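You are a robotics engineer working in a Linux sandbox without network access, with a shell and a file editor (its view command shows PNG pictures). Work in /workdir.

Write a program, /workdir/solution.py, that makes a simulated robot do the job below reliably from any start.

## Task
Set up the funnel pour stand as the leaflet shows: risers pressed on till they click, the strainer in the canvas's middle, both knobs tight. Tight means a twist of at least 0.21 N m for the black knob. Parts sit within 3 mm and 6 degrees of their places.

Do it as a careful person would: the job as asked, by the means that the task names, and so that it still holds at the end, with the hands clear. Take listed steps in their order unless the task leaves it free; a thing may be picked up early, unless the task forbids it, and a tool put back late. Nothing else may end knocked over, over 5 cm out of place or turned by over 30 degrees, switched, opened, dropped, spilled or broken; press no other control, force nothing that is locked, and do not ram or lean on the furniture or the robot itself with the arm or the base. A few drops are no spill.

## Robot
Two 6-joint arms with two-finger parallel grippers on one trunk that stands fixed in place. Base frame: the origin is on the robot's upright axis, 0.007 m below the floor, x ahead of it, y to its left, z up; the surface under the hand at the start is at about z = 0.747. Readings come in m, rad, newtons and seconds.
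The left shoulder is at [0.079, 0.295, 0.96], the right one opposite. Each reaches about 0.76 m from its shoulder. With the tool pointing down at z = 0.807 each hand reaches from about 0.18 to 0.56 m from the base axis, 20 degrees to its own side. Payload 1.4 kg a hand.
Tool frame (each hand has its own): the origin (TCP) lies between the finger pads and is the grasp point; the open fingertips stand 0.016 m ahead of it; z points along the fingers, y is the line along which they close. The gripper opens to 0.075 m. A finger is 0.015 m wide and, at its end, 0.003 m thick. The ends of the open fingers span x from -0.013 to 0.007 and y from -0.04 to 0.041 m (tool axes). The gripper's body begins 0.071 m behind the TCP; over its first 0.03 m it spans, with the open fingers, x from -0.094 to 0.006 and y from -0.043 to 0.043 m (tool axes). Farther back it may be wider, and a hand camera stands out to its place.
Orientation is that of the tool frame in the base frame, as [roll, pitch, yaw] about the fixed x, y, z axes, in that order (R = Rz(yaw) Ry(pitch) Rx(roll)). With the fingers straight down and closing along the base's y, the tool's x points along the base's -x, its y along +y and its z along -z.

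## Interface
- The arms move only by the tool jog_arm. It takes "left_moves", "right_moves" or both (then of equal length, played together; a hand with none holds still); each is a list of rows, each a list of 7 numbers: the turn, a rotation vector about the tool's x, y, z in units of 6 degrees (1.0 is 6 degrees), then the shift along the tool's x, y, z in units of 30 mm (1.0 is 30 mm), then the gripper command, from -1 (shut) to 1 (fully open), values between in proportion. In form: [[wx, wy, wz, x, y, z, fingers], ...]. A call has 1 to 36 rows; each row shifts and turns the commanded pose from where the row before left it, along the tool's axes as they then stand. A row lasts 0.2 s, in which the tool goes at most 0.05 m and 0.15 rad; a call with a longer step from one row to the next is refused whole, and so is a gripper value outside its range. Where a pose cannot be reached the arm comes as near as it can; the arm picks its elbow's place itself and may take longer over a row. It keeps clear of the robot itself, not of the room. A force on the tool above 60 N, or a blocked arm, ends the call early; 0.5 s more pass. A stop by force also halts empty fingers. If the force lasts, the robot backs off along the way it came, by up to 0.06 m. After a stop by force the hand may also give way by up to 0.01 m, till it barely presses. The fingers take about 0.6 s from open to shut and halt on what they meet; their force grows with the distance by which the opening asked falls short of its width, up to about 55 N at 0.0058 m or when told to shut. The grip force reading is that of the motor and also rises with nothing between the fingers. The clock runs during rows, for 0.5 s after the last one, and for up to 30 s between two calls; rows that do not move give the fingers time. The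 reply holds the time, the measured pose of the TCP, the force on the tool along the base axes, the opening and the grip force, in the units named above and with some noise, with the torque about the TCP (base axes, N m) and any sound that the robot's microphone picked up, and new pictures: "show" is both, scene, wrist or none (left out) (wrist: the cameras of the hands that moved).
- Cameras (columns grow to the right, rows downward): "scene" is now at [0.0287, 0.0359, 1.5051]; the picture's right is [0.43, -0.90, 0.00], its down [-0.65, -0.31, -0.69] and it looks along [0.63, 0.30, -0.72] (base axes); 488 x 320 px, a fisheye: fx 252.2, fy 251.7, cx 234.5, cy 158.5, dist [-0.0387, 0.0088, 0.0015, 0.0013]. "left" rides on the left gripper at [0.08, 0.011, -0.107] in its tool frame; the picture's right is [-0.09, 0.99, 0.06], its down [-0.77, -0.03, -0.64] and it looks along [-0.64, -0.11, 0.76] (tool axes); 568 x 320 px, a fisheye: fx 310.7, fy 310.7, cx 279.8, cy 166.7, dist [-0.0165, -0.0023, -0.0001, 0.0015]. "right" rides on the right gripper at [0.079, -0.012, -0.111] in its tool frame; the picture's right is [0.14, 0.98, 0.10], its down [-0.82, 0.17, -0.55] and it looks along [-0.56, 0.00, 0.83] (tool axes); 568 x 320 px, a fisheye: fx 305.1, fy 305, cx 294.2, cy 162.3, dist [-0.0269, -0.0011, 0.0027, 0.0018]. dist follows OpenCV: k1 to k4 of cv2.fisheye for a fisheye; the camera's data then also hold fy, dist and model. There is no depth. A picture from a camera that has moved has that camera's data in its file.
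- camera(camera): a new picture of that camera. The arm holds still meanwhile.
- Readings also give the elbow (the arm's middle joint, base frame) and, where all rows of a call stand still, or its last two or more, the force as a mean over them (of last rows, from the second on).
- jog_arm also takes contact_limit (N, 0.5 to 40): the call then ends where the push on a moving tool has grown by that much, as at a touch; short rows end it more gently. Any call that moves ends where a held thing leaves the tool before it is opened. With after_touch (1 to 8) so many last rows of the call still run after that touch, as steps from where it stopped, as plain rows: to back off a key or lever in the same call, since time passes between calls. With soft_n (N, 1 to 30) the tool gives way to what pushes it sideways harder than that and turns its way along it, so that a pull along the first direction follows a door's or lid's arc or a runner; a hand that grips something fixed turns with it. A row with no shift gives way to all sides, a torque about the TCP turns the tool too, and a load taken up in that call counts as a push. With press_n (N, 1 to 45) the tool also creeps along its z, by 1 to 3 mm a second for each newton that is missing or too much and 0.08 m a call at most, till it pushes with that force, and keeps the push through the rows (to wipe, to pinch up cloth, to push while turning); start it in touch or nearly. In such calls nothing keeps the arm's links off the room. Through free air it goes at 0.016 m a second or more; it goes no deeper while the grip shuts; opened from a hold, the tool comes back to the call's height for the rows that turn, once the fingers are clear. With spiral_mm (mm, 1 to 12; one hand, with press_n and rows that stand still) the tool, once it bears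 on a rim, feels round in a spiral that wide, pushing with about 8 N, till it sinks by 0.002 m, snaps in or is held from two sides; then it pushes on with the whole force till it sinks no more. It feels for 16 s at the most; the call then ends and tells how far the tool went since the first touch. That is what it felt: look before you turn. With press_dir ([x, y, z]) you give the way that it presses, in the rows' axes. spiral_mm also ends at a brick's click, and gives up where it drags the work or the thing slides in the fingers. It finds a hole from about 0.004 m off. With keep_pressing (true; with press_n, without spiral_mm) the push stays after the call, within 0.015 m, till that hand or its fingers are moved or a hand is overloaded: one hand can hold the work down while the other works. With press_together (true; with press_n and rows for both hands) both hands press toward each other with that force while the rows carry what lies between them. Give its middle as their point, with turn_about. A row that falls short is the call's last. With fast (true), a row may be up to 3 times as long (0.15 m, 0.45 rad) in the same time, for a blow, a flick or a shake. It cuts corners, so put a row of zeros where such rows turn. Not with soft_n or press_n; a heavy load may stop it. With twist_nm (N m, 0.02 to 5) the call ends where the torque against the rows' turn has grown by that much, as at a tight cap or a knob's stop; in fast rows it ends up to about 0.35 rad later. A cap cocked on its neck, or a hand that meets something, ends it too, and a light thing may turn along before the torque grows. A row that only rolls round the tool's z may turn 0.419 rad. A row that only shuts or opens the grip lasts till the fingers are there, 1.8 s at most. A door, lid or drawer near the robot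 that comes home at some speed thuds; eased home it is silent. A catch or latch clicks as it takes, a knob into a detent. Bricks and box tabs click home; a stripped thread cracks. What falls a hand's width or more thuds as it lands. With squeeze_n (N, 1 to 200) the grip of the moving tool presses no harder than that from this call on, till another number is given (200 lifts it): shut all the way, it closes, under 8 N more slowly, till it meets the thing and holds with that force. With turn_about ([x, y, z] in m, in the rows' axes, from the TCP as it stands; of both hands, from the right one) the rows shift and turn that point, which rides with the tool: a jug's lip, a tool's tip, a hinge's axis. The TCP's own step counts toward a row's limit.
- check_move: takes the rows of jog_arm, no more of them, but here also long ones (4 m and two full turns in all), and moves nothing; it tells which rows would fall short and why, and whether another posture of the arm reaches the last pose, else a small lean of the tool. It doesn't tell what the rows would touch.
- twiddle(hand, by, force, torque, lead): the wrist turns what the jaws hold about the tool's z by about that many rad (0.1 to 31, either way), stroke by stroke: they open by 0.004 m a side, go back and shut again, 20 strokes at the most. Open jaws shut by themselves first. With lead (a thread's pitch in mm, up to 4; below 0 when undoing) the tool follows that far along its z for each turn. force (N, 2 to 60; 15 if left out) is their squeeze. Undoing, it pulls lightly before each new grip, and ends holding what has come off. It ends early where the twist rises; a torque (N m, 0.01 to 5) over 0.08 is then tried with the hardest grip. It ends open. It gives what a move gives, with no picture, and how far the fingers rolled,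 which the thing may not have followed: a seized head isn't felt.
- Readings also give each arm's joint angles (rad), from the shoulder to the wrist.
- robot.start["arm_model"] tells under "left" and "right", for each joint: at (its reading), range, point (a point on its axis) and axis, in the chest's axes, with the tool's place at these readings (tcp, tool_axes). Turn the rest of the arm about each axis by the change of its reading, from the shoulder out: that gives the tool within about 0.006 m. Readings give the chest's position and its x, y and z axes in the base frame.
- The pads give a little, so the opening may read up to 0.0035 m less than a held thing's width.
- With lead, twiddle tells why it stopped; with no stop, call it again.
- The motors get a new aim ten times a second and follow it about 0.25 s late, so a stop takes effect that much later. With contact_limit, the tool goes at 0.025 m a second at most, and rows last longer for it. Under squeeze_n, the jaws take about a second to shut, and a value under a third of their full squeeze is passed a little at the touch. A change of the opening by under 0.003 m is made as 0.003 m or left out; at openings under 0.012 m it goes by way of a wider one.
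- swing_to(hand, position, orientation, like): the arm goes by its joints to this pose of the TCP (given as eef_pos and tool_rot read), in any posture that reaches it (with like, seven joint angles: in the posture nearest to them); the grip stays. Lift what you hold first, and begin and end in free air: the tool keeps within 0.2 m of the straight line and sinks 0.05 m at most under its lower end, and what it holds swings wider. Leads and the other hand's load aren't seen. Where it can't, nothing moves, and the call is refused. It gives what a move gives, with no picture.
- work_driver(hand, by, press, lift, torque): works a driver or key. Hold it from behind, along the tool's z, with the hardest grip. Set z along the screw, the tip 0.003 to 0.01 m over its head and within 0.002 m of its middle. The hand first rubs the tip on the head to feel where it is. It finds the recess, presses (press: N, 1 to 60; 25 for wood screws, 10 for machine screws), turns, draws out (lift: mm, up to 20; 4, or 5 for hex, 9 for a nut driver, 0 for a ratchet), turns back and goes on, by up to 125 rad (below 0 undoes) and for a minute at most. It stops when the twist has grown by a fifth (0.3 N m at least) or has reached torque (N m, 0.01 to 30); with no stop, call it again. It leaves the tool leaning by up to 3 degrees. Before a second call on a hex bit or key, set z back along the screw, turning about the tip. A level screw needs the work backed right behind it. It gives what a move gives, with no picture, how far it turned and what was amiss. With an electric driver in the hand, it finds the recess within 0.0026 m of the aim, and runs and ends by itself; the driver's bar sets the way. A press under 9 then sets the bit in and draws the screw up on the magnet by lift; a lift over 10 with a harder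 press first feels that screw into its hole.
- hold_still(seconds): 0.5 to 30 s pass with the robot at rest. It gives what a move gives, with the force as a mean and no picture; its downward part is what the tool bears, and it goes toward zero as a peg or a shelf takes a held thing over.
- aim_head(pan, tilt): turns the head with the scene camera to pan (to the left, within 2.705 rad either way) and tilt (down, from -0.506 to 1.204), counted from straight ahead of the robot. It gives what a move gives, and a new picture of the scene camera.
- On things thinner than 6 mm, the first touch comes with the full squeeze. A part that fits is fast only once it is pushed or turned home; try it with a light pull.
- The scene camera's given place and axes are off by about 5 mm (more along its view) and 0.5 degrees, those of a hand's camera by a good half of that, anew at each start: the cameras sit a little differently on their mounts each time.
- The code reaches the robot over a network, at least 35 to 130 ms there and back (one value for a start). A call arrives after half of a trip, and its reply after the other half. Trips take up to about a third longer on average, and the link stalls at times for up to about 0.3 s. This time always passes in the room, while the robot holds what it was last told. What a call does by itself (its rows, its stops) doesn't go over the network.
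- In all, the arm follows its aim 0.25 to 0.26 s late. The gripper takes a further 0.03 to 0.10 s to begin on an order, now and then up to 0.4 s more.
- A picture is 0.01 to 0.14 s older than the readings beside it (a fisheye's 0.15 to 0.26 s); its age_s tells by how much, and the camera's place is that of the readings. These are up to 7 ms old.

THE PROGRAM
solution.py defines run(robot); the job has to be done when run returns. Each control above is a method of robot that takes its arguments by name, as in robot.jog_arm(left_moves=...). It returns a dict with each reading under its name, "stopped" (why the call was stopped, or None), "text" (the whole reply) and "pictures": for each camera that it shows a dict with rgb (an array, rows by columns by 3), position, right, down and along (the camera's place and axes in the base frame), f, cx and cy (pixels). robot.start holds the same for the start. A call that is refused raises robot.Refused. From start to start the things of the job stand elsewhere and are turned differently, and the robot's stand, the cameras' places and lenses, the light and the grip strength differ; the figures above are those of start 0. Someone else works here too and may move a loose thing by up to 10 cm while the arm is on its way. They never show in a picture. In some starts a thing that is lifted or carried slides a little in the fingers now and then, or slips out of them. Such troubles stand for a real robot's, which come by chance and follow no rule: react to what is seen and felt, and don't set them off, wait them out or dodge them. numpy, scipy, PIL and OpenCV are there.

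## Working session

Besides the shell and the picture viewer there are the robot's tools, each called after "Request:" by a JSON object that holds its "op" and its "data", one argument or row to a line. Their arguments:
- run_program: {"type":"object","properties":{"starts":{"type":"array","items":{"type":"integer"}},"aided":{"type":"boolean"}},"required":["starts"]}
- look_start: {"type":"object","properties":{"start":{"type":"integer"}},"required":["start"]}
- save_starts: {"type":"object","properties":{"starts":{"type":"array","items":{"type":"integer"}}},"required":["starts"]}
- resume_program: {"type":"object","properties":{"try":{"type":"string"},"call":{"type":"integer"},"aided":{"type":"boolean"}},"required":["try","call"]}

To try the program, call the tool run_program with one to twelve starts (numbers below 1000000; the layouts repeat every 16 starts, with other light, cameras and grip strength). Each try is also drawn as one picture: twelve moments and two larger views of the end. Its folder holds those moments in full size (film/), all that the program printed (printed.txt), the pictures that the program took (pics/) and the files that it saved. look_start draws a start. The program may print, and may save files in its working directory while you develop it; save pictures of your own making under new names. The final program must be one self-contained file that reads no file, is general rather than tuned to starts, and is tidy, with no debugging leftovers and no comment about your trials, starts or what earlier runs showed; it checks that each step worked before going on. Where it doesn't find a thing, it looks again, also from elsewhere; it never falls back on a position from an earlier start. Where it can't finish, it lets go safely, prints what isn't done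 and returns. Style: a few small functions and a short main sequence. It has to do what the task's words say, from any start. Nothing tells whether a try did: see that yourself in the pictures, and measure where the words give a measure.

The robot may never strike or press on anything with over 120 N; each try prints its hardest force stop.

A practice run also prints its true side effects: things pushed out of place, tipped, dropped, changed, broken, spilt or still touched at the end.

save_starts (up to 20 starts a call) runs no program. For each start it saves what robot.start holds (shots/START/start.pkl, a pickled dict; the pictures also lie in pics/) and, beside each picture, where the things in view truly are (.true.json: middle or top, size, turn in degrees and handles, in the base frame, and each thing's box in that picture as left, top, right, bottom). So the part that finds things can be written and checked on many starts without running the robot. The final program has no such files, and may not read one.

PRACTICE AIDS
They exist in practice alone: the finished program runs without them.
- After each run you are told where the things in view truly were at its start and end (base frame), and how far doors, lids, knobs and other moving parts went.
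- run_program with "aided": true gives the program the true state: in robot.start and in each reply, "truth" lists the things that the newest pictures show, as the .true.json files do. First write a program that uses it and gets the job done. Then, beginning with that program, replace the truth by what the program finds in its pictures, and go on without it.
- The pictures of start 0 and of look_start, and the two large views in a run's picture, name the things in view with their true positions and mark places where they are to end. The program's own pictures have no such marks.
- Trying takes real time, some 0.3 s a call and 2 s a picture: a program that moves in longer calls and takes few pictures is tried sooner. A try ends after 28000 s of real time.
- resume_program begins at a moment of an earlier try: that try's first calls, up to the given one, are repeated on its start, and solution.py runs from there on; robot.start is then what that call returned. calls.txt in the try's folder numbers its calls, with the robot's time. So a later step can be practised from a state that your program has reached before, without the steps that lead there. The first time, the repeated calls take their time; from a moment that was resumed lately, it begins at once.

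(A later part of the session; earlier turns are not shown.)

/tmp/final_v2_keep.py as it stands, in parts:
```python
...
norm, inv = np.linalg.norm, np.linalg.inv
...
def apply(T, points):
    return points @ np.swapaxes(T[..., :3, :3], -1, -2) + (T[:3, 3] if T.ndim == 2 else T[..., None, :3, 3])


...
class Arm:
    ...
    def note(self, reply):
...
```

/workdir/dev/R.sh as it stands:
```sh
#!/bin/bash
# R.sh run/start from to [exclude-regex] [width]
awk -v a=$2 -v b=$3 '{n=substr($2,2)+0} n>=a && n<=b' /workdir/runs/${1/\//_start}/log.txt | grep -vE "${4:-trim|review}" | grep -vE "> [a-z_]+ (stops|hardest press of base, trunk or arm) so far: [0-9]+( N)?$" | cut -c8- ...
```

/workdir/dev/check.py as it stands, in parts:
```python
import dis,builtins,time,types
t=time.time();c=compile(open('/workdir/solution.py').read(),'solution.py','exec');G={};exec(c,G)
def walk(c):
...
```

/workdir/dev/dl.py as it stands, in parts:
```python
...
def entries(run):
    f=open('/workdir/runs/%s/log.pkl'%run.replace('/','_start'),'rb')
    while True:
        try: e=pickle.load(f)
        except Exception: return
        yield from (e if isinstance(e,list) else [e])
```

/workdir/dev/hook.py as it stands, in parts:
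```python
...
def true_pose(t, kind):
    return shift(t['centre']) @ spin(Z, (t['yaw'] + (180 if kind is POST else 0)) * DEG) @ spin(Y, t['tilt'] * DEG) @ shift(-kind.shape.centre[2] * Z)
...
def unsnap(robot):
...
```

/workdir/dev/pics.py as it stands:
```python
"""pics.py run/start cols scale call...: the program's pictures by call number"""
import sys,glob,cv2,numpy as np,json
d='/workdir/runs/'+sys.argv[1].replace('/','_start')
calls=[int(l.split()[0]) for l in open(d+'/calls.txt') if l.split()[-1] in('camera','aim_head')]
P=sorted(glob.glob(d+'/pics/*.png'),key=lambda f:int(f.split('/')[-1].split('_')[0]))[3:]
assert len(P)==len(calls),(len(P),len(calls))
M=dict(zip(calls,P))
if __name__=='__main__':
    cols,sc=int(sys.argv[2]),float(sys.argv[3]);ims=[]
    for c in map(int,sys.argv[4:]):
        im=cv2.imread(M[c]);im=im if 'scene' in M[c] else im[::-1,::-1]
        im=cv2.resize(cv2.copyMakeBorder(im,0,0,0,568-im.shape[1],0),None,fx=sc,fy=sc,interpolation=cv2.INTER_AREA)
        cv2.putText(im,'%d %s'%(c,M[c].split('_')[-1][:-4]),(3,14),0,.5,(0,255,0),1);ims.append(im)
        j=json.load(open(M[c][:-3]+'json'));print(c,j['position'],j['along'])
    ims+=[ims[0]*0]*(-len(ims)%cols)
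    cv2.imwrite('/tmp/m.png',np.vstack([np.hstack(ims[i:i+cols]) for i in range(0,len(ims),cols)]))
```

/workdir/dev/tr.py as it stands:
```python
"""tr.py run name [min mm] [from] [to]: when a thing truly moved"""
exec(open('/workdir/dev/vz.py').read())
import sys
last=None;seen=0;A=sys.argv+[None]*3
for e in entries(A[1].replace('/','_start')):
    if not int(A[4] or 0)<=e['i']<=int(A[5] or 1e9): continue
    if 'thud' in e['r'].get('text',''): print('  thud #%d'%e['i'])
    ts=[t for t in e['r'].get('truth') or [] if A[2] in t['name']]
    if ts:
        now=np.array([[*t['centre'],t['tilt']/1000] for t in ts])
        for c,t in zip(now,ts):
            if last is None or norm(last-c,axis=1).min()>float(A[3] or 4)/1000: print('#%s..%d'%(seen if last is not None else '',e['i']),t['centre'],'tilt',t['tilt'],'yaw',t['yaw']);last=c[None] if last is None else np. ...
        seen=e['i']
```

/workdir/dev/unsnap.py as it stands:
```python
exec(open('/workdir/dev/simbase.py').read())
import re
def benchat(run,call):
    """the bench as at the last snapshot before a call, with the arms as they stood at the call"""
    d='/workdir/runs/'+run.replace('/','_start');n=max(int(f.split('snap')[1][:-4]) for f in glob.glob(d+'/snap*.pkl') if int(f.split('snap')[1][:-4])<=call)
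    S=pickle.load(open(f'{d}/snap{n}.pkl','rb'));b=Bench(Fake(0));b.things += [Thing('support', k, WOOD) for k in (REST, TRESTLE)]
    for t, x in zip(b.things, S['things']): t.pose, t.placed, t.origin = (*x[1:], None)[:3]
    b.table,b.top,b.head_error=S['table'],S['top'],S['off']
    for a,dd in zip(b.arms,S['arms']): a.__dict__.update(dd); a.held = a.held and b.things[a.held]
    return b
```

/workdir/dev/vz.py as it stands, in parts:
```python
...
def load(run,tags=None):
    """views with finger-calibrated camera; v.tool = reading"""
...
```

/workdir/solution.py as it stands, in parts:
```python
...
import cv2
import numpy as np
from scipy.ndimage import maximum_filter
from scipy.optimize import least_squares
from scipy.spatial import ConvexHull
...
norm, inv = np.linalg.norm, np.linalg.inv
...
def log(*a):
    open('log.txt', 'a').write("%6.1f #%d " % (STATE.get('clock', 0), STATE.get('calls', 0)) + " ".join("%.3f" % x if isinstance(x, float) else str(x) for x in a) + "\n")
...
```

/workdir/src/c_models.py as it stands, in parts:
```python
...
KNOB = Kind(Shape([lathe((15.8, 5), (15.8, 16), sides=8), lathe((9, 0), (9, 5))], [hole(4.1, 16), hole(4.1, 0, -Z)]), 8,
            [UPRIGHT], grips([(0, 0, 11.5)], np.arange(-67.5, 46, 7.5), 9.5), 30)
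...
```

```bash
cd /workdir && bash dev/R.sh 076/153 1227 1295 | cut -c1-180; python3 dev/tr.py 076/153 "knob" 2 1227 1300 | tail -22; C=$(awk '$1>=1250 && $1<=1285 && $NF=="camera"{print $1}' runs/076_start153/calls.txt | head -4); python3 dev/pics.py 076/153 2 1.1 $C
```

```text
#1227 DONE knob TRUE [125.2 -0.4 148. ] tilt 0 yaw 101 ERR [-0.2 0.4 -3.5]
#1227 SNAP knob
#1230 locate knob 0.630 (([-0.3, 0.7, -0.1]), ([-0., 0., 1.]))
#1230 plan knob take [4.2 inf] put [14.6 0.5] total 11.485 spot 12 arm 0 grip 4 4.171 [0.5 -0.3 -0.8] [0.4 0.4 -0.8] [0.4 0. 0.8]
#1233 refit knob 0.595 [-1.2 -2.3 -1.3 -4.5 0.1 2. ]
#1236 refit knob 0.586 [0.4 -0.4 -0.2 -4.1 -1. -3.2]
#1245 table -0.290 -1.820
#1248 at grasp [0. -0.7 -0.2 7.3 23.6 -3. ]
#1249 gripped 0.029 0.029
#1251 hold 0.564 [0.9 0. 1.8 4.8 -8.6 -4.9]
#1251 plan knob take [0. inf] put [14.6 0.5] total 7.051 spot 12 arm 0 grip 16 0.000 [0.5 -0.4 -0.8] [0.6 0. -0.8] [0.4 0. 0.8]
#1254 hold 0.470 [1.1 -0.2 -1.4 4.2 0. -4.5]
#1269 locate knob 0.226 (([110.3, 101.1, -0.1]), ([-0., -0., 1.]))
#1272 locate knob 0.256 (([4.7, 33.9, -0.6]), ([0., -0., 1.]))
#1275 hunt knob [0.5 0. 0.7] 0.180 [0.5 -0. 0.7]
#1278 hunt knob [0.3 0. 0.7] 0.250 [0.3 0.1 0.7]
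#1281 hunt knob [0.6 0. 0.8] 0.257 [0.6 -0.1 0.8]
#1284 hunt knob [0.6 0. 0.7] 0.234 [0.7 -0. 0.7]
#1287 hunt knob [0.5 -0.2 0.7] 0.261 [0.5 -0.2 0.7]
#1290 hunt knob [0.3 -0.2 0.7] 0.247 [0.3 -0.2 0.7]
#1291 > jog_arm heard: thud, thud
#1293 hunt knob [0.5 0.3 0.7] 0.153 [0.5 0.2 0.7]
#..1227 [0.682, -0.4, 0.753] tilt 0 yaw 32.0
#0..1227 [0.584, -0.09, 0.901] tilt 0 yaw 26.0
#1249..1250 [0.678, -0.398, 0.783] tilt 2 yaw 32.0
#1251..1252 [0.418, 0.022, 0.796] tilt 1 yaw 67.0
#1254..1255 [0.422, 0.018, 0.767] tilt 1 yaw 67.0
#1255..1256 [0.423, 0.017, 0.765] tilt 1 yaw 67.0
#1257..1258 [0.423, 0.018, 0.763] tilt 0 yaw 67.0
#1258..1259 [0.43, 0.023, 0.76] tilt 1 yaw 66.0
#1259..1260 [0.426, 0.019, 0.754] tilt 0 yaw 66.0
#1264..1265 [0.427, 0.026, 0.754] tilt 2 yaw 68.0
#1265..1266 [0.401, 0.028, 0.783] tilt 2 yaw 68.0
#1266..1267 [0.432, 0.047, 0.86] tilt 53 yaw 18.0
#1269..1270 [0.373, 0.03, 0.853] tilt 39 yaw 88.0
#1272..1273 [0.425, 0.009, 0.931] tilt 55 yaw 49.0
#1275..1276 [0.283, -0.017, 0.926] tilt 56 yaw 78.0
#1278..1279 [0.492, 0.042, 0.942] tilt 56 yaw 20.0
#1281..1282 [0.562, -0.052, 1.007] tilt 83 yaw -1.0
#1284..1285 [0.44, -0.208, 0.936] tilt 71 yaw 8.0
#1287..1288 [0.385, -0.266, 0.913] tilt 85 yaw -17.0
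  thud #1291
#1290..1291 [0.098, 0.035, 0.148] tilt 0 yaw 86.0
1251 [0.5686, -0.3311, 0.8343] [0.8428, -0.5073, -0.1797]
1254 [0.2894, 0.0167, 0.8468] [0.9849, 0.0764, -0.1556]
1269 [0.3849, 0.0702, 0.9945] [0.2943, -0.3736, -0.8796]
1272 [0.3098, -0.0151, 0.974] [0.635, 0.2389, -0.7347]
```

View /tmp/m.png

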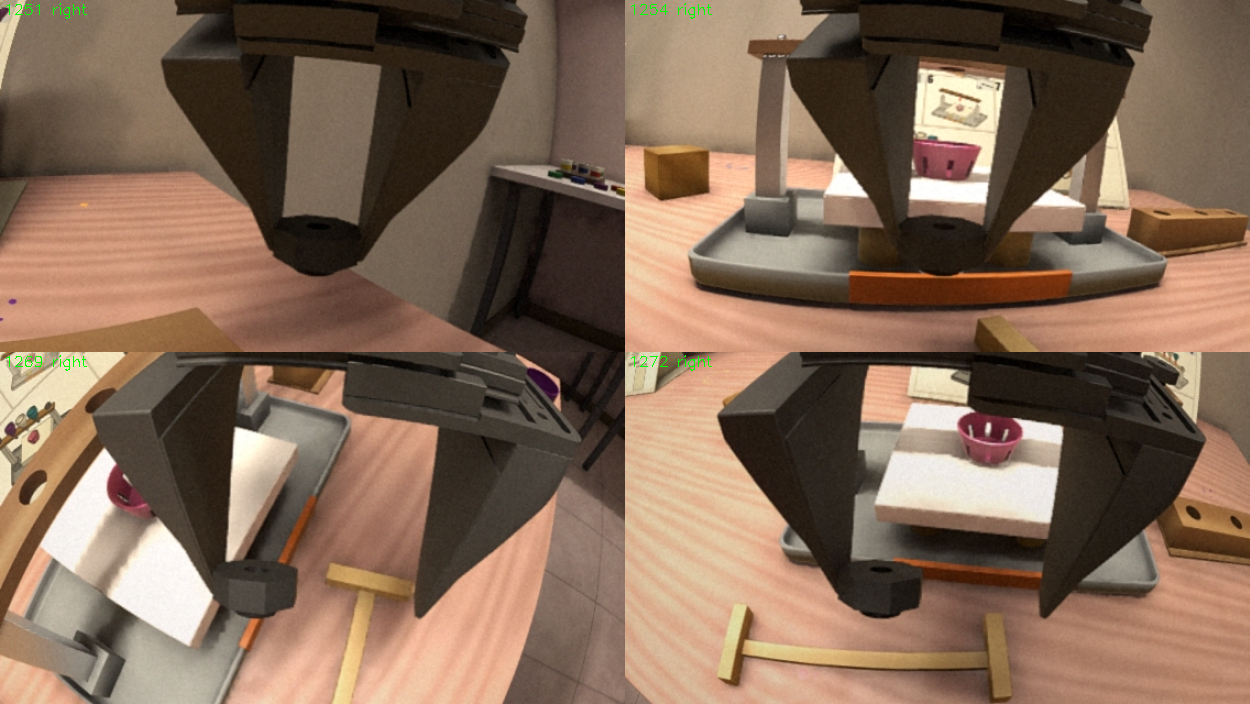

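```bash
cd /workdir && cat > dev/stk.py <<'EOF'
exec(open('/workdir/dev/unsnap.py').read())
run,a,z=sys.argv[1],int(sys.argv[2]),int(sys.argv[3]);b=benchat(run,a);arm=b.arms[int(sys.argv[4]) if len(sys.argv)>4 else 0]
for e in entries(run):
    if e['i']>z: break
    if e['i']<a or e['n']=='camera': continue
    arm.note(e['r']);ks=[true_pose(t,KNOB) for t in e['r'].get('truth') or [] if 'knob' in t['name']]
    k=min([apply(inv(arm.tool)@k,np.array([0,0,.0105])) for k in ks],key=norm)*1000 if ks else None
    print(e['i'],e['n'],{x:y for x,y in e['k'].items() if x in('squeeze_n',)},arm.width,e['r'][arm.name+'_gripper_force'],k,e['r'][arm.name+'_wrist_force'])
EOF
python3 dev/stk.py 076/153 1248 1268; python3 dev/stk.py 075/138 1652 1670; cat dev/hook.py | head -36; grep -h -B1 -A1 "plan knob take \[ *\(0\. inf\|inf  *0\.\)\]" runs/06[67]_start*/log.txt runs/07[0256]_start*/log.txt | grep "plan knob" | grep -v "spot 0 " | wc -l
```

```text
1248 jog_arm {} 0.045 0.1 [-1.71  0.72  7.22] [-7.4, 1.6, 2.2]
1249 jog_arm {'squeeze_n': 30} 0.029 27.4 [-0.78  0.2   6.92] [-5.5, 0.5, -0.2]
1250 jog_arm {} 0.029 28.0 [0.19 0.89 6.52] [-10.7, 0.8, -0.3]
1252 jog_arm {} 0.029 27.4 [-0.48 -0.49  7.86] [-0.8, -1.3, 2.3]
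1253 swing_to {} 0.029 27.7 [-0.25 -1.    8.36] [0.7, 0.4, 0.3]
1255 jog_arm {} 0.029 27.9 [-1.22 -3.89 10.6 ] [-0.8, 1.2, 3.0]
1256 jog_arm {} 0.029 27.3 [-1.6  -3.54 10.75] [-3.3, -0.5, 3.1]
1257 jog_arm {} 0.029 27.6 [-1.09 -3.48 10.66] [-4.1, -3.7, 5.8]
1258 jog_arm {} 0.029 27.8 [-0.57 -2.94 10.48] [-4.7, -2.6, 6.6]
1259 jog_arm {} 0.029 27.3 [-1.63 -2.3  11.21] [-4.7, -4.0, 4.0]
1260 jog_arm {} 0.029 27.9 [-0.66 -3.45 10.12] [-3.4, -3.8, 3.1]
1261 jog_arm {} 0.029 27.4 [-0.92 -3.47 10.21] [-3.5, -3.8, 4.3]
1262 jog_arm {} 0.029 27.3 [-1.18 -3.56 10.19] [-4.0, -4.3, 5.1]
1263 jog_arm {} 0.029 28.0 [-1.29 -3.49 10.1 ] [-4.9, -4.5, 4.8]
1264 jog_arm {} 0.029 27.4 [-1.19 -3.57 10.11] [-1.1, -1.2, 1.5]
1265 jog_arm {'squeeze_n': 200} 0.0429 0.0 [-1.83  3.42 10.79] [-0.5, -1.1, -1.0]
1266 jog_arm {} 0.0429 0.0 [ 0.03  3.91 10.4 ] [5.8, 5.2, -3.4]
1267 jog_arm {} 0.0748 0.1 [ 1.09 25.75  6.58] [-9.6, -6.1, -0.9]
1268 swing_to {} 0.0748 0.0 [ 1.11 25.81  6.52] [-0.2, -0.6, 1.1]
1652 jog_arm {} 0.047 0.0 [ 3.82 -0.17  9.04] [-0.2, -0.3, -3.7]
1653 jog_arm {'squeeze_n': 30} 0.0289 27.1 [ 3.09 -0.12  8.43] [6.4, 0.7, 0.6]
1654 jog_arm {} 0.0289 26.8 [ 2.   -0.05  7.54] [-1.1, -0.3, -4.4]
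1656 jog_arm {} 0.0289 26.9 [ 5.36 -1.46  8.11] [-2.0, -1.6, 2.0]
1657 swing_to {} 0.0289 26.6 [ 5.4  -1.84  8.4 ] [-0.1, -0.4, -0.7]
1659 jog_arm {} 0.0289 26.4 [ 4.37 -3.74 11.7 ] [-1.3, -0.2, 3.5]
1660 jog_arm {} 0.0289 27.0 [ 4.24 -3.65 11.14] [-1.9, -0.8, 3.4]
1661 jog_arm {} 0.0289 26.5 [ 3.63 -3.88 11.17] [-2.3, -1.5, 2.2]
1662 jog_arm {} 0.0289 26.3 [ 4.41 -4.02 11.82] [-3.1, -3.5, 2.5]
1663 jog_arm {} 0.0289 26.2 [ 4.48 -4.4  11.21] [-3.5, -3.3, 4.7]
1664 jog_arm {} 0.0289 26.7 [ 4.41 -4.34 11.23] [-4.2, -3.1, 5.5]
1665 jog_arm {} 0.0289 26.6 [ 4.2  -4.28 11.02] [-4.1, -3.8, 6.6]
1666 jog_arm {} 0.0289 27.0 [ 4.26 -4.33 11.04] [-0.3, -0.8, 1.3]
1667 jog_arm {'squeeze_n': 200} 0.0429 0.0 [ 3.63  2.56 11.65] [0.2, -1.1, -1.1]
1668 jog_arm {} 0.0429 0.0 [ 5.3   2.29 11.3 ] [5.8, 6.2, -3.9]
1669 jog_arm {} 0.0747 0.0 [ 1.52 17.94 12.75] [-7.7, -6.1, 0.2]
1670 swing_to {} 0.0747 0.1 [ 1.53 18.07 13.26] [0.1, 0.8, 0.5]

# ---- development hooks
import pickle, time, traceback
np.set_printoptions(precision=2, suppress=True, linewidth=220)
np.set_printoptions(precision=1)
LOG, LINES, STATE, ROOM = [], [], {}, {}
def log(*a):
    open('log.txt', 'a').write("%6.1f #%d " % (STATE.get('clock', 0), STATE.get('calls', 0)) + " ".join("%.3f" % x if isinstance(x, float) else str(x) for x in a) + "\n")
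class Spy:
    def __init__(s, robot): s.r = robot; s.start = robot.start; s.Refused = robot.Refused; s.see(robot.start)
    def see(s, r):
        STATE['clock'] = r.get('clock', STATE.get('clock', 0))
        if r.get('truth'):
            STATE['truth'] = r['truth']
            for t in r['truth']:
                if t['name'] == 'drip pan': STATE['P'] = true_pose(t, PAN)
    def __getattr__(s, n):
        def call(**k):
            STATE['calls'] = STATE.get('calls', 0) + 1
            if STATE['calls'] > STATE.get('cap', 1e9) or STATE['clock'] > STATE.get('until', 1e9): raise TimeoutError('cap')
            if LOG and 'things' in LOG[-1]: LOG[-1]['after'] = [(t.name, t.pose) for t in STATE['bench'].things]
            r = getattr(s.r, n)(**k); s.see(r)
            if LOG: pickle.dump(LOG.pop(), open('log.pkl', 'ab'))
            LOG.append(dict(n=n, k=k, r=r, i=STATE['calls']))
            if 'clock' in r:
                extra = [l for l in r['text'].split('\n') if not l.startswith(('clock', 'left_', 'right_', 'chest', 'head', 'left joints', 'right joints'))]
                extra = [l for l in extra if not ('so far' in l and l in LINES)]; LINES.extend(l for l in extra if 'so far' in l)
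                if extra: log('   >', n, ' | '.join(extra))
            return r
        return call
_look = Arm.look
def look(self, *hints):
    v = _look(self, *hints); b = STATE['bench'] = self.bench
    LOG[-1].update(pose=v.pose, tool=self.tool, width=self.width, q=self.q, aim=self.aim, mount=self.mount, table=b.table, things=[(t.name, t.pose) for t in b.things], tag=STATE.get('tag'), held=self.held and self.held.name, hold=self.hold)
    return v
Arm.look = look
59
```

```bash
cd /workdir && for d in runs/06[67]_start* runs/07[0256]_start*; do grep -E "gripped|plan knob" $d/log.txt | grep -A1 gripped | grep -B1 "plan knob" | grep -v "^--" | paste - - | grep -v "spot 0 " | tr -s ' ' | sed -E 's/.*(#[0-9]+) gripped ([0-9.]+ [0-9.]+).*(arm [01]) grip [0-9]+ [0-9.]+ (\[[^]]*\]).*/\1 \2 \3 \4/' | sed "s|^|$(basename $d) |"; done
```

```text
066_start67 #865 0.036 0.035 arm 0 [-0.2 -0.2 -1. ]
066_start67 #992 0.029 0.029 arm 0 [-0.2 -0.2 -1. ]
066_start68 #747 0.037 0.035 arm 0 [ 0.5 0.3 -0.8]
066_start68 #813 0.029 0.029 arm 0 [ 0.5 0.3 -0.8]
066_start70 #1060 0.036 0.035 arm 0 [-0. -0. -1.]
066_start70 #1126 0.029 0.029 arm 0 [ 0. -0. -1.]
066_start70 #1258 0.029 0.029 arm 0 [ 0.5 -0. -0.9]
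066_start71 #1125 0.032 0.031 arm 0 [ 0.6 -0.3 -0.8]
066_start74 #901 0.037 0.036 arm 0 [-0. 0. -1.]
066_start74 #971 0.029 0.029 arm 0 [ 0. -0. -1.]
066_start74 #1194 0.032 0.031 arm 0 [ 0.7 0.1 -0.7]
067_start100 #909 0.037 0.036 arm 0 [ 0.5 0.3 -0.8]
067_start100 #970 0.029 0.029 arm 0 [ 0.5 0.3 -0.8]
067_start102 #1036 0.036 0.035 arm 0 [-0. -0. -1.]
067_start102 #1239 0.029 0.029 arm 0 [ 0. -0. -1.]
067_start102 #1356 0.029 0.029 arm 0 [ 0.5 -0. -0.9]
067_start103 #1090 0.032 0.031 arm 0 [ 0.6 -0.3 -0.8]
067_start105 #1399 0.029 0.029 arm 0 [ 0.6 0.1 -0.8]
067_start106 #1009 0.037 0.036 arm 0 [-0. 0. -1.]
067_start106 #1083 0.029 0.029 arm 0 [ 0. -0. -1.]
067_start106 #1248 0.032 0.031 arm 0 [ 0.7 -0. -0.8]
067_start109 #1064 0.029 0.029 arm 0 [-0.4 -0.1 -0.9]
067_start110 #931 0.036 0.035 arm 0 [-0.4 -0.1 -0.9]
067_start110 #1011 0.029 0.029 arm 0 [-0.4 -0.1 -0.9]
067_start111 #917 0.036 0.035 arm 0 [ 0. -0. -1.]
067_start111 #987 0.029 0.029 arm 0 [-0. -0. -1.]
072_start124 #933 0.037 0.036 arm 0 [-0.1 -0.5 -0.9]
072_start124 #1004 0.029 0.029 arm 0 [-0.1 -0.5 -0.9]
072_start126 #833 0.036 0.035 arm 0 [-0.3 0.2 -0.9]
072_start126 #913 0.029 0.029 arm 0 [-0.3 0.2 -0.9]
072_start127 #819 0.036 0.035 arm 0 [ 0. -0. -1.]
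072_start127 #914 0.029 0.029 arm 0 [ 0. -0. -1.]
072_start129 #924 0.029 0.029 arm 0 [-0.4 0.1 -0.9]
072_start131 #924 0.036 0.035 arm 0 [-0.2 -0.2 -1. ]
072_start131 #989 0.029 0.029 arm 0 [-0.2 -0.2 -1. ]
072_start132 #817 0.037 0.036 arm 0 [ 0.5 0.3 -0.8]
072_start132 #884 0.029 0.029 arm 0 [ 0.5 0.3 -0.8]
072_start134 #960 0.036 0.035 arm 0 [-0. -0. -1.]
072_start134 #1145 0.029 0.029 arm 0 [ 0. -0. -1.]
072_start134 #1277 0.029 0.029 arm 0 [ 0.5 -0. -0.9]
072_start135 #1133 0.032 0.031 arm 0 [ 0.6 -0.2 -0.8]
075_start138 #1207 0.037 0.037 arm 0 [-0. -0. -1.]
075_start138 #1414 0.029 0.029 arm 0 [ 0. -0. -1.]
075_start138 #1653 0.029 0.029 arm 0 [ 0.6 -0.1 -0.8]
075_start148 #742 0.037 0.036 arm 0 [ 0.5 0.3 -0.8]
075_start148 #809 0.029 0.029 arm 0 [ 0.5 0.3 -0.8]
075_start150 #976 0.036 0.035 arm 0 [-0. -0. -1.]
075_start150 #1057 0.029 0.029 arm 0 [-0. -0. -1.]
075_start150 #1187 0.029 0.029 arm 0 [ 0.5 -0. -0.9]
075_start151 #1331 0.030 0.029 arm 0 [ 0.5 -0.2 -0.8]
075_start153 #1215 0.029 0.029 arm 0 [ 0.7 0.1 -0.7]
075_start154 #885 0.037 0.036 arm 0 [-0. -0. -1.]
075_start154 #955 0.029 0.029 arm 0 [ 0. -0. -1.]
075_start156 #796 0.037 0.036 arm 0 [-0.1 -0.5 -0.9]
075_start156 #870 0.029 0.029 arm 0 [-0.1 -0.5 -0.9]
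075_start158 #774 0.036 0.035 arm 0 [-0.3 0.2 -0.9]
075_start158 #837 0.029 0.029 arm 0 [-0.3 0.2 -0.9]
076_start153 #1249 0.029 0.029 arm 0 [ 0.5 -0.4 -0.8]
076_start163 #1065 0.036 0.035 arm 0 [-0.2 -0.2 -1. ]
076_start163 #1157 0.029 0.029 arm 0 [-0.2 -0.2 -1. ]
076_start164 #764 0.037 0.035 arm 0 [ 0.1 0.4 -0.9]
076_start164 #865 0.029 0.029 arm 0 [ 0.3 0.2 -0.9]
076_start166 #1006 0.036 0.035 arm 0 [-0. -0. -1.]
076_start166 #1071 0.029 0.029 arm 0 [ 0. -0. -1.]
076_start166 #1208 0.029 0.029 arm 0 [ 0.5 -0. -0.9]
076_start167 #1285 0.032 0.031 arm 0 [ 0.6 -0.2 -0.8]
076_start169 #1445 0.029 0.029 arm 0 [ 0.6 0.1 -0.8]
076_start170 #913 0.037 0.036 arm 0 [-0. -0. -1.]
076_start170 #986 0.029 0.029 arm 0 [ 0. 0. -1.]
076_start170 #1141 0.032 0.000 arm 0 [ 0.6 -0.5 -0.7]
076_start170 #1169 0.033 0.032 arm 0 [ 0.6 -0.5 -0.6]
076_start183 #993 0.030 0.030 arm 0 [ 0.6 -0.2 -0.8]
076_start185 #1036 0.037 0.036 arm 0 [-0. 0. -1.]
076_start185 #1106 0.029 0.029 arm 0 [-0. 0. -1.]
076_start185 #1244 0.029 0.029 arm 0 [ 0.5 -0.4 -0.8]
076_start186 #1252 0.037 0.036 arm 0 [-0. -0. -1.]
076_start186 #1319 0.029 0.029 arm 0 [ 0. -0. -1.]
076_start186 #1499 0.031 0.031 arm 0 [ 0.7 -0. -0.8]
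```

```bash
cd /workdir && cat > dev/mkx.py <<'EOF'
"""mkx.py run from to body: a solution.py that has the logged calls at hand"""
import sys,pickle
run,a,z=sys.argv[1],int(sys.argv[2]),int(sys.argv[3]);f=open('/workdir/runs/%s/log.pkl'%run.replace('/','_start'),'rb');C={}
while True:
    e=pickle.load(f)
    if e['i']>z: break
    if e['i']>=a: C[e['i']]=(e['n'],e['k'])
open('/workdir/solution.py','w').write('import numpy as np\nC=%r\n'%C+'''
def show(tag,r):
    if 'clock' not in r: return
    p=np.array(r['right_eef_pos']);ks=[t for t in r.get('truth') or [] if 'knob' in t['name']]
    k=min(ks,key=lambda t:np.linalg.norm(t['centre']-p))
    print(tag,r['right_gripper_width'],r['right_gripper_force'],k['centre'],k['tilt'],((k['centre']-p)*1000).round(),r['stopped'] or '')
def play(robot,a,z,quiet=True,**over):
    for i in range(a,z+1):
        n,k=C[i]
        if n=='camera': continue
        r=getattr(robot,n)(**dict(k,**over))
        if not quiet or i==z: show(i,r)
def jog(robot,tag,rows,**k): show(tag,robot.jog_arm(right_moves=rows,show='none',**k))
def g(w): return 2*w/75-1
def run(robot):
'''+sys.stdin.read())
EOF
python3 dev/mkx.py 076/153 1249 1270 <<'EOF'
    play(robot,1249,1249)
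    play(robot,1250,1264)
    play(robot,1265,1266,False)
    jog(robot,'shut',[[0,0,0,0,0,0,-1]],squeeze_n=8)
    jog(robot,'open',[[0,0,0,0,0,0,g(45)]]*3,squeeze_n=200)
    jog(robot,'shut',[[0,0,0,0,0,0,-1]],squeeze_n=200)
    jog(robot,'open',[[0,0,0,0,0,0,g(45)]]*3,squeeze_n=200)
EOF
bash dev/R.sh 076/170 1290 1700 | grep -E "SETBACK|return|tight|started|stand|DONE|regrip|>" | cut -c1-160 | head -20; python3 dev/tr.py 076/170 "drip pan" 3
```

```text
#1426 tight 4.812 0.135 [0.25, 0.3, 0.29, 0.31, 0.46, 0.52] TRUE [-125. -2. 143.] tilt 1 yaw 57 ERR [-0.9 4.9 5.1]
#1429 DONE knob TRUE [-125. -1. 143.] tilt 0 yaw 58 ERR [0. 1. 1.5]
#1434 return 0.262 [-5.5 -17.6 -0.2 1.4 3.9 -122.3] TRUE [125. 1. 148.] tilt 0 yaw 94 ERR [0. -1. -3.5]
#1434 SETBACK first knob
#1439 stand 0.524 0.320 [-27.9 -4.5 1. 1. -5.1 -239.9] True
#1442 return 0.563 [3.9 2.6 0.1 2.8 0. -194.9] TRUE [125. 1. 148.] tilt 0 yaw 94 ERR [-0. -1. -3.5]
#1445 return 0.537 [0.5 0. 0.2 2.2 -1.3 -171.4] TRUE [125. 1. 148.] tilt 0 yaw 94 ERR [-0. -1. -3.5]
#1607 tight 4.750 0.130 [0.12, 0.09, 0.19, 0.28, 0.51, 0.49] TRUE [125.3 0.7 143. ] tilt 1 yaw 97 ERR [-1.7 -3.8 1.8]
#1697 > jog_arm left hand out of reach, approached as far as the arm can: row 5 (row 5: joint 4 at its end (1 is at the shoulder); short by 0.004 m and 0.0 rad)
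#..1 [0.562, 0.045, 0.763] tilt 0 yaw -77.0
#254..255 [0.565, 0.043, 0.763] tilt 0 yaw -77.0
#642..643 [0.557, 0.04, 0.763] tilt 0 yaw -76.0
#880..881 [0.561, 0.04, 0.763] tilt 0 yaw -75.0
#1419..1420 [0.55, 0.038, 0.763] tilt 0 yaw -83.0
#1425..1426 [0.539, 0.039, 0.763] tilt 0 yaw -90.0
#1606..1607 [0.545, 0.042, 0.763] tilt 0 yaw -94.0
```

Request:
{"op": "resume_program", "data": {
  "try": "076_start153",
  "call": 1248,
  "aided": true
}}

```text
start 153: the program ran to its end; ended at 2380 s after 20 calls; force stops 0; side effects: rig nut0 is still touched; picture: runs/077_start153/film.png
truly, at the start (base frame, m): drip pan middle [0.556, 0.032, 0.762], turned -74.0 degrees; primed canvas middle [0.593, 0.34, 0.79], turned -156.0 degrees; pink strainer middle [0.401, -0.441, 0.758], turned -81.0 degrees; square post middle [0.463, 0.3, 0.755], turned 87.0 degrees; square post middle [0.395, 0.299, 0.755], turned 106.0 degrees; oak bridge middle [0.347, 0.065, 0.764], turned 103.0 degrees; purple funnel middle [0.358, -0.301, 0.778], turned -23.0 degrees; white funnel middle [0.509, -0.437, 0.778], turned 74.0 degrees; teal funnel middle [0.362, -0.221, 0.778], turned -125.0 degrees; yellow riser middle [0.35, -0.408, 0.76], turned -69.0 degrees; yellow riser middle [0.675, -0.198, 0.76], turned -55.0 degrees; yellow riser middle [0.512, -0.226, 0.76], turned -175.0 degrees; yellow riser middle [0.434, -0.305, 0.76], turned -136.0 degrees; black knob middle [0.682, -0.4, 0.753], turned 32.0 degrees; black knob middle [0.392, -0.132, 0.753], turned -111.0 degrees; wooden trestle middle [0.368, 0.067, 0.752], turned -65.0 degrees
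truly, at the end (base frame, m): drip pan middle [0.552, 0.031, 0.762], turned -75.0 degrees; primed canvas middle [0.552, 0.031, 0.792], turned -166.0 degrees; pink strainer middle [0.551, 0.031, 0.813], turned -75.0 degrees; square post middle [0.584, -0.09, 0.824], turned 14.0 degrees; square post middle [0.52, 0.152, 0.824], turned -75.0 degrees; oak bridge middle [0.551, 0.031, 0.884], turned 105.0 degrees; purple funnel middle [0.358, -0.301, 0.778], turned -23.0 degrees; white funnel middle [0.509, -0.437, 0.778], turned 74.0 degrees; teal funnel middle [0.362, -0.221, 0.778], turned -125.0 degrees; yellow riser middle [0.582, 0.082, 0.773], turned -63.0 degrees; yellow riser middle [0.5, 0.061, 0.773], turned 140.0 degrees; yellow riser middle [0.603, 0.001, 0.773], turned -136.0 degrees; yellow riser middle [0.522, -0.02, 0.773], turned -64.0 degrees; black knob middle [0.401, 0.028, 0.784], turned 69.0 degrees; black knob middle [0.584, -0.09, 0.901], turned 26.0 degrees; wooden trestle middle [0.374, 0.06, 0.752], turned -68.0 degrees
truly, parts that move: white box lid flap turns from 90 (shut) to 0 (open) degrees: 0 at the start, 0 to 0 on the way, 0 at the end
1249 0.029 28.3 [0.682, -0.4, 0.754] 0 [  4.  -1. -12.] 
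1264 0.029 27.5 [0.425, 0.02, 0.754] 1 [  3.  -3. -15.] 
1265 0.0429 0.1 [0.425, 0.027, 0.754] 1 [  4.   3. -15.] 
1266 0.0429 0.0 [0.401, 0.027, 0.783] 2 [  5.   2. -16.] 
shut 0.0294 7.9 [0.401, 0.021, 0.784] 1 [  5.  -4. -16.] 
open 0.0454 0.1 [0.401, 0.029, 0.784] 1 [  5.   4. -15.] 
shut 0.029 57.5 [0.401, 0.021, 0.784] 1 [  5.  -4. -15.] 
open 0.045 0.1 [0.401, 0.028, 0.784] 2 [  5.   3. -15.]
```

```bash
cd /workdir && python3 dev/mkx.py 076/153 1249 1270 <<'EOF'
    for s in 8,14,20,25,30,200:
        jog(robot,'shut %d'%s,[[0,0,0,0,0,0,-1]]*8,squeeze_n=s)
        jog(robot,'open',[[0,0,0,0,0,0,g(45)]]*3,squeeze_n=200)
EOF
```

```text
(no output)
```

Request:
{"op": "resume_program", "data": {
  "try": "076_start153",
  "call": 1248,
  "aided": true
}}

```text
start 153: the program ran to its end; ended at 2373 s after 12 calls; force stops 0; side effects: none; picture: runs/078_start153/film.png
truly, at the start (base frame, m): drip pan middle [0.556, 0.032, 0.762], turned -74.0 degrees; primed canvas middle [0.593, 0.34, 0.79], turned -156.0 degrees; pink strainer middle [0.401, -0.441, 0.758], turned -81.0 degrees; square post middle [0.463, 0.3, 0.755], turned 87.0 degrees; square post middle [0.395, 0.299, 0.755], turned 106.0 degrees; oak bridge middle [0.347, 0.065, 0.764], turned 103.0 degrees; purple funnel middle [0.358, -0.301, 0.778], turned -23.0 degrees; white funnel middle [0.509, -0.437, 0.778], turned 74.0 degrees; teal funnel middle [0.362, -0.221, 0.778], turned -125.0 degrees; yellow riser middle [0.35, -0.408, 0.76], turned -69.0 degrees; yellow riser middle [0.675, -0.198, 0.76], turned -55.0 degrees; yellow riser middle [0.512, -0.226, 0.76], turned -175.0 degrees; yellow riser middle [0.434, -0.305, 0.76], turned -136.0 degrees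; black knob middle [0.682, -0.4, 0.753], turned 32.0 degrees; black knob middle [0.392, -0.132, 0.753], turned -111.0 degrees; wooden trestle middle [0.368, 0.067, 0.752], turned -65.0 degrees
truly, at the end (base frame, m): drip pan middle [0.552, 0.031, 0.762], turned -75.0 degrees; primed canvas middle [0.552, 0.031, 0.792], turned -166.0 degrees; pink strainer middle [0.551, 0.031, 0.813], turned -75.0 degrees; square post middle [0.584, -0.09, 0.824], turned 14.0 degrees; square post middle [0.52, 0.152, 0.824], turned -75.0 degrees; oak bridge middle [0.551, 0.031, 0.884], turned 105.0 degrees; purple funnel middle [0.358, -0.301, 0.778], turned -23.0 degrees; teal funnel middle [0.362, -0.221, 0.778], turned -125.0 degrees; black knob middle [0.685, -0.397, 0.753], turned 34.0 degrees; black knob middle [0.584, -0.09, 0.901], turned 26.0 degrees; funnel stand middle [0.61, -0.257, 0.763], turned -76.0 degrees; leaflet middle [0.836, -0.018, 0.878], turned -83.0 degrees; white box lid flap middle [0.359, 0.829, 0.746], turned to 0.0 degrees (shut 90.0, open 0.0)
truly, parts that move: white box lid flap turns from 90 (shut) to 0 (open) degrees: 0 at the start, 0 to 0 on the way, 0 at the end
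shut 8 0.0294 7.2 [0.682, -0.4, 0.754] 0 [  4.   0. -11.] 
open 0.0454 0.0 [0.684, -0.396, 0.753] 0 [  6.   4. -12.] 
shut 14 0.029 16.7 [0.682, -0.4, 0.754] 0 [  3.   1. -11.] 
open 0.045 0.0 [0.687, -0.394, 0.754] 2 [  9.   7. -11.] 
shut 20 0.0293 16.6 [0.682, -0.4, 0.754] 2 [  3.   1. -11.] 
open 0.0453 0.1 [0.687, -0.394, 0.754] 2 [  8.   7. -11.] 
shut 25 0.0293 20.7 [0.683, -0.4, 0.754] 2 [  4.   1. -11.] 
open 0.0453 0.0 [0.687, -0.394, 0.754] 2 [  8.   7. -11.] 
shut 30 0.0293 28.1 [0.683, -0.4, 0.754] 2 [  4.   1. -11.] 
open 0.0451 0.1 [0.687, -0.394, 0.754] 2 [  8.   7. -11.] 
shut 200 0.0293 57.3 [0.683, -0.4, 0.754] 2 [  4.   1. -11.] 
open 0.0451 0.1 [0.685, -0.397, 0.753] 0 [  6.   4. -12.]
```

```bash
cd /workdir && python3 dev/mkx.py 076/153 1249 1270 <<'EOF'
    from scipy.spatial.transform import Rotation as Ro
    R=Ro.from_euler('xyz',robot.start['right_tool_rot']).as_matrix()
    def base(v,w): return [0,0,0,*(R.T@np.array(v)/30).tolist(),g(w)]
    def state(r):
        p=np.array(r['right_eef_pos']);k=min([t for t in r['truth'] if 'knob' in t['name']],key=lambda t:np.linalg.norm(t['centre']-p))
        return (R.T@(k['centre']-p)*1000).round(),k['tilt'],round(p[2]*1000,1)
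    def J(rows,**k): return robot.jog_arm(right_moves=rows,show='none',**k)
    J([[0,0,0,0,0,0,-1]]*8,squeeze_n=30);print('open',state(J([base((0,0,0),43)]*3,squeeze_n=200)))
    w=43
    for k in range(5):
        a=state(J([base((0,0,-3),w)]));w+=6
        print('down',a,'wider',w,state(J([base((0,0,0),w)]*2)))
EOF
```

```text
(no output)
```

Request:
{"op": "resume_program", "data": {
  "try": "076_start153",
  "call": 1248,
  "aided": true
}}

```text
start 153: the program ran to its end; ended at 2360 s after 12 calls; force stops 0; side effects: none; picture: runs/079_start153/film.png
truly, at the start (base frame, m): drip pan middle [0.556, 0.032, 0.762], turned -74.0 degrees; primed canvas middle [0.593, 0.34, 0.79], turned -156.0 degrees; pink strainer middle [0.401, -0.441, 0.758], turned -81.0 degrees; square post middle [0.463, 0.3, 0.755], turned 87.0 degrees; square post middle [0.395, 0.299, 0.755], turned 106.0 degrees; oak bridge middle [0.347, 0.065, 0.764], turned 103.0 degrees; purple funnel middle [0.358, -0.301, 0.778], turned -23.0 degrees; white funnel middle [0.509, -0.437, 0.778], turned 74.0 degrees; teal funnel middle [0.362, -0.221, 0.778], turned -125.0 degrees; yellow riser middle [0.35, -0.408, 0.76], turned -69.0 degrees; yellow riser middle [0.675, -0.198, 0.76], turned -55.0 degrees; yellow riser middle [0.512, -0.226, 0.76], turned -175.0 degrees; yellow riser middle [0.434, -0.305, 0.76], turned -136.0 degrees; black knob middle [0.682, -0.4, 0.753], turned 32.0 degrees; black knob middle [0.392, -0.132, 0.753], turned -111.0 degrees; wooden trestle middle [0.368, 0.067, 0.752], turned -65.0 degrees
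truly, at the end (base frame, m): drip pan middle [0.552, 0.031, 0.762], turned -75.0 degrees; primed canvas middle [0.552, 0.031, 0.792], turned -166.0 degrees; pink strainer middle [0.551, 0.031, 0.813], turned -75.0 degrees; square post middle [0.584, -0.09, 0.824], turned 14.0 degrees; square post middle [0.52, 0.152, 0.824], turned -75.0 degrees; oak bridge middle [0.551, 0.031, 0.884], turned 105.0 degrees; purple funnel middle [0.358, -0.301, 0.778], turned -23.0 degrees; teal funnel middle [0.362, -0.221, 0.778], turned -125.0 degrees; black knob middle [0.679, -0.404, 0.753], turned 34.0 degrees; black knob middle [0.584, -0.09, 0.901], turned 26.0 degrees; funnel stand middle [0.61, -0.257, 0.763], turned -76.0 degrees; leaflet middle [0.836, -0.018, 0.878], turned -83.0 degrees; white box lid flap middle [0.359, 0.829, 0.746], turned to 0.0 degrees (shut 90.0, open 0.0)
truly, parts that move: white box lid flap turns from 90 (shut) to 0 (open) degrees: 0 at the start, 0 to 0 on the way, 0 at the end
open (array([ 6., -3., 11.]), 0, np.float64(765.8))
down (array([ 6., -3., 11.]), 0, np.float64(765.7)) wider 49 (array([ 4., -2., 10.]), 0, np.float64(763.0))
down (array([ 4., -2., 10.]), 0, np.float64(762.9)) wider 55 (array([ 7., -4.,  9.]), 0, np.float64(764.1))
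down (array([ 6., -4.,  8.]), 0, np.float64(762.7)) wider 61 (array([ 6., -5.,  8.]), 0, np.float64(763.1))
down (array([ 6., -5.,  8.]), 0, np.float64(763.0)) wider 67 (array([ 6., -7.,  8.]), 0, np.float64(762.7))
down (array([ 6., -7.,  8.]), 0, np.float64(762.5)) wider 73 (array([ 7., -8.,  7.]), 0, np.float64(762.6))
```

```bash
cd /workdir && cat > dev/rel.py <<'EOF'
import sys,pickle,numpy as np
from scipy.spatial.transform import Rotation as Ro
np.set_printoptions(precision=0,suppress=True)
for run in sys.argv[1:]:
    f=open('/workdir/runs/%s/log.pkl'%run,'rb');last=None
    while True:
        try: e=pickle.load(f)
        except Exception: break
        r=e['r']
        if 'clock' not in r or 'right_eef_pos' not in r: continue
        if last and r.get('truth') and last.get('truth'):
            for h in 'right','left':
                if last[h+'_gripper_force']>5 and r[h+'_gripper_width']>last[h+'_gripper_width']+.01 and last[h+'_gripper_width']>.01:
                    p=np.array(last[h+'_eef_pos']);R=Ro.from_euler('xyz',last[h+'_tool_rot']).as_matrix()
                    a=min(last['truth'],key=lambda t:np.linalg.norm(t['centre']-p))
                    if 'knob' in a['name'] and p[2]<.8:
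                        b=min(r['truth'],key=lambda t:np.linalg.norm(t['centre']-p))
                        d=R.T@(np.array(b['centre'])-a['centre'])*1000
                        yaw=(np.degrees(np.arctan2(R[1,1],R[0,1]))-a['yaw']+22.5)%45-22.5
                        print('%4.0f tilt  lean %3.0f yaw %3.0f w %.1f dy %4.1f'%(np.degrees(np.arcsin(R[2,0])),np.degrees(np.arcsin(R[2,1])),yaw,last[h+'_gripper_width']*1000,d[1]),run,e['i'])
        last=r
EOF
R=$(cd runs; ls -d 06[67]_start* 07[256]_start*); A=$(echo "$R" | awk 'NR%2'); B=$(echo "$R" | awk 'NR%2==0'); (timeout 400 python3 dev/rel.py $A > /tmp/a.txt 2>&1 & timeout 400 python3 dev/rel.py $B > /tmp/b.txt 2>&1; wait); sort -n /tmp/a.txt /tmp/b.txt
```

```text
 -46 tilt  lean   4 yaw  13 w 32.1 dy -3.8 076_start170 1182
 -46 tilt  lean -17 yaw  19 w 29.6 dy  1.4 075_start138 1600
 -45 tilt  lean  -2 yaw -21 w 28.8 dy -6.3 075_start153 1230
 -42 tilt  lean   1 yaw   9 w 30.7 dy  0.0 076_start186 1513
 -41 tilt  lean   1 yaw   2 w 31.0 dy  0.0 066_start74 1209
 -41 tilt  lean   2 yaw  -1 w 30.9 dy  0.0 067_start106 1262
 -40 tilt  lean   0 yaw   4 w 30.8 dy  0.0 072_start135 1147
 -40 tilt  lean  -0 yaw  -0 w 31.0 dy  0.0 067_start103 1104
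 -40 tilt  lean  -2 yaw -20 w 29.0 dy -0.7 066_start68 828
 -40 tilt  lean  -2 yaw -20 w 29.1 dy  0.0 075_start148 823
 -39 tilt  lean   0 yaw -16 w 29.9 dy  0.0 076_start183 1008
 -39 tilt  lean   1 yaw -21 w 28.9 dy  7.0 075_start138 1667
 -39 tilt  lean  -1 yaw -20 w 29.0 dy  7.0 076_start153 1265
 -39 tilt  lean  -2 yaw -20 w 29.3 dy  0.0 067_start100 987
 -39 tilt  lean  -2 yaw -21 w 29.3 dy -1.0 072_start132 898
 -39 tilt  lean -11 yaw -21 w 29.8 dy  0.2 075_start154 1151
 -38 tilt  lean   0 yaw  -6 w 30.9 dy -1.0 066_start71 1139
 -38 tilt  lean  -2 yaw -20 w 28.9 dy  0.0 076_start169 1459
 -37 tilt  lean   0 yaw  -1 w 30.9 dy  0.0 076_start167 1299
 -37 tilt  lean  -1 yaw -21 w 29.3 dy -1.4 067_start105 1413
 -37 tilt  lean  -2 yaw -21 w 29.1 dy  0.1 076_start185 1258
 -34 tilt  lean   2 yaw -22 w 29.1 dy -0.0 072_start124 1020
 -33 tilt  lean   1 yaw -21 w 29.1 dy -0.6 075_start151 1347
 -33 tilt  lean   2 yaw -22 w 29.0 dy  0.0 075_start156 885
 -32 tilt  lean   3 yaw  20 w 29.2 dy -0.1 072_start134 1291
 -31 tilt  lean   2 yaw  20 w 29.0 dy -0.0 075_start150 1202
 -30 tilt  lean   3 yaw  19 w 29.0 dy -0.0 076_start166 1223
 -29 tilt  lean   2 yaw  19 w 29.2 dy -0.0 067_start102 1372
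 -29 tilt  lean   3 yaw  20 w 29.1 dy -0.1 066_start70 1273
 -25 tilt  lean  -2 yaw -20 w 29.0 dy  0.0 076_start164 879
  -2 tilt  lean   0 yaw -20 w 28.6 dy  0.0 066_start74 986
  -1 tilt  lean   0 yaw  19 w 29.0 dy -0.0 076_start166 1087
  -1 tilt  lean   0 yaw -21 w 29.1 dy  0.0 075_start154 970
  -1 tilt  lean  -1 yaw -21 w 28.7 dy  0.0 067_start106 1099
   0 tilt  lean   0 yaw  19 w 28.9 dy  0.6 072_start134 1161
   0 tilt  lean   1 yaw -21 w 29.1 dy -1.0 076_start170 1001
  -0 tilt  lean   0 yaw  18 w 28.9 dy -0.8 066_start70 1143
  -0 tilt  lean  -0 yaw -21 w 29.0 dy  0.0 076_start186 1334
   1 tilt  lean  -0 yaw -20 w 29.1 dy  0.0 076_start185 1121
   2 tilt  lean   0 yaw  19 w 28.8 dy -0.0 067_start102 1255
   2 tilt  lean   0 yaw  19 w 29.0 dy -0.0 075_start150 1072
   2 tilt  lean   1 yaw -20 w 29.0 dy  0.0 067_start111 1001
   2 tilt  lean  -2 yaw -21 w 28.9 dy  0.0 075_start138 1430
   3 tilt  lean   2 yaw -20 w 28.9 dy -0.7 072_start127 928
  12 tilt  lean   3 yaw -19 w 29.0 dy  0.0 076_start163 1171
  12 tilt  lean   3 yaw -20 w 28.9 dy  0.0 066_start67 1005
  12 tilt  lean   4 yaw -20 w 29.1 dy  0.0 072_start131 1002
  26 tilt  lean  -1 yaw -21 w 29.0 dy  0.0 067_start109 1077
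  27 tilt  lean  -1 yaw -20 w 29.0 dy  0.7 075_start158 848
  28 tilt  lean  -0 yaw -19 w 29.0 dy  0.1 067_start110 1025
  29 tilt  lean   1 yaw  17 w 29.0 dy -0.0 072_start129 937
  29 tilt  lean  -1 yaw -19 w 29.0 dy  0.1 072_start126 927
```

```bash
cd /workdir && python3 dev/mkx.py 076/153 1249 1270 <<'EOF'
    from scipy.spatial.transform import Rotation as Ro
    play(robot,1249,1265)
    def J(rows,**k): return robot.jog_arm(right_moves=rows,show='none',**k)
    w=43
    R=Ro.from_euler('xyz',J([[0,0,0,0,0,0,g(w)]])['right_tool_rot']).as_matrix()
    def base(v,w): return [0,0,0,*(R.T@np.array(v)/30).tolist(),g(w)]
    def state(r):
        p=np.array(r['right_eef_pos']);k=min([t for t in r['truth'] if 'knob' in t['name']],key=lambda t:np.linalg.norm(t['centre']-p))
        return '%s %s %.1f'%((R.T@(k['centre']-p)*1000).round(),k['tilt'],p[2]*1000)
    for k in range(4):
        a=state(J([base((0,0,-6),w)]));w+=8
        print('down',a,'wider',w,state(J([base((0,0,0),w)]*2)))
    print('up',state(J([base((0,0,20),w)]*4)))
EOF
```

```text
(no output)
```

Request:
{"op": "resume_program", "data": {
  "try": "076_start153",
  "call": 1248,
  "aided": true
}}

```text
start 153: the program ran to its end; ended at 2383 s after 25 calls; force stops 0; side effects: none; picture: runs/080_start153/film.png
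truly, at the start (base frame, m): drip pan middle [0.556, 0.032, 0.762], turned -74.0 degrees; primed canvas middle [0.593, 0.34, 0.79], turned -156.0 degrees; pink strainer middle [0.401, -0.441, 0.758], turned -81.0 degrees; square post middle [0.463, 0.3, 0.755], turned 87.0 degrees; square post middle [0.395, 0.299, 0.755], turned 106.0 degrees; oak bridge middle [0.347, 0.065, 0.764], turned 103.0 degrees; purple funnel middle [0.358, -0.301, 0.778], turned -23.0 degrees; white funnel middle [0.509, -0.437, 0.778], turned 74.0 degrees; teal funnel middle [0.362, -0.221, 0.778], turned -125.0 degrees; yellow riser middle [0.35, -0.408, 0.76], turned -69.0 degrees; yellow riser middle [0.675, -0.198, 0.76], turned -55.0 degrees; yellow riser middle [0.512, -0.226, 0.76], turned -175.0 degrees; yellow riser middle [0.434, -0.305, 0.76], turned -136.0 degrees; black knob middle [0.682, -0.4, 0.753], turned 32.0 degrees; black knob middle [0.392, -0.132, 0.753], turned -111.0 degrees; wooden trestle middle [0.368, 0.067, 0.752], turned -65.0 degrees
truly, at the end (base frame, m): drip pan middle [0.552, 0.031, 0.762], turned -75.0 degrees; primed canvas middle [0.553, 0.031, 0.792], turned -166.0 degrees; pink strainer middle [0.552, 0.031, 0.813], turned -75.0 degrees; square post middle [0.584, -0.089, 0.824], turned 14.0 degrees; square post middle [0.521, 0.153, 0.824], turned -76.0 degrees; oak bridge middle [0.552, 0.031, 0.884], turned 105.0 degrees; white funnel middle [0.509, -0.437, 0.778], turned 74.0 degrees; yellow riser middle [0.501, 0.062, 0.773], turned 140.0 degrees; yellow riser middle [0.522, -0.02, 0.773], turned -65.0 degrees; black knob middle [0.433, 0.02, 0.753], turned 73.0 degrees; black knob middle [0.584, -0.089, 0.901], turned 25.0 degrees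; wooden trestle middle [0.368, 0.056, 0.752], turned -70.0 degrees; funnel stand middle [0.61, -0.257, 0.763], turned -76.0 degrees; wooden rest middle [0.585, 0.339, 0.77], turned -111.0 degrees; leaflet middle [0.836, -0.018, 0.878], turned -83.0 degrees; white box lid flap middle [0.359, 0.829, 0.746], turned to 0.0 degrees (shut 90.0, open 0.0)
truly, parts that move: white box lid flap turns from 90 (shut) to 0 (open) degrees: 0 at the start, 0 to 0 on the way, 0 at the end
1265 0.0428 0.1 [0.433, 0.02, 0.753] 0 [  2.  -7. -25.] 
down [15. -7. 20.] 0 778.1 wider 51 [15. -8. 20.] 0 778.4
down [15. -9. 20.] 0 778.1 wider 59 [15. -9. 20.] 0 778.2
down [ 15. -10.  19.] 0 777.3 wider 67 [15. -7. 19.] 0 777.5
down [15. -7. 19.] 0 777.2 wider 75 [15. -4. 19.] 0 777.5
up [36. -2. 51.] 0 815.2
```

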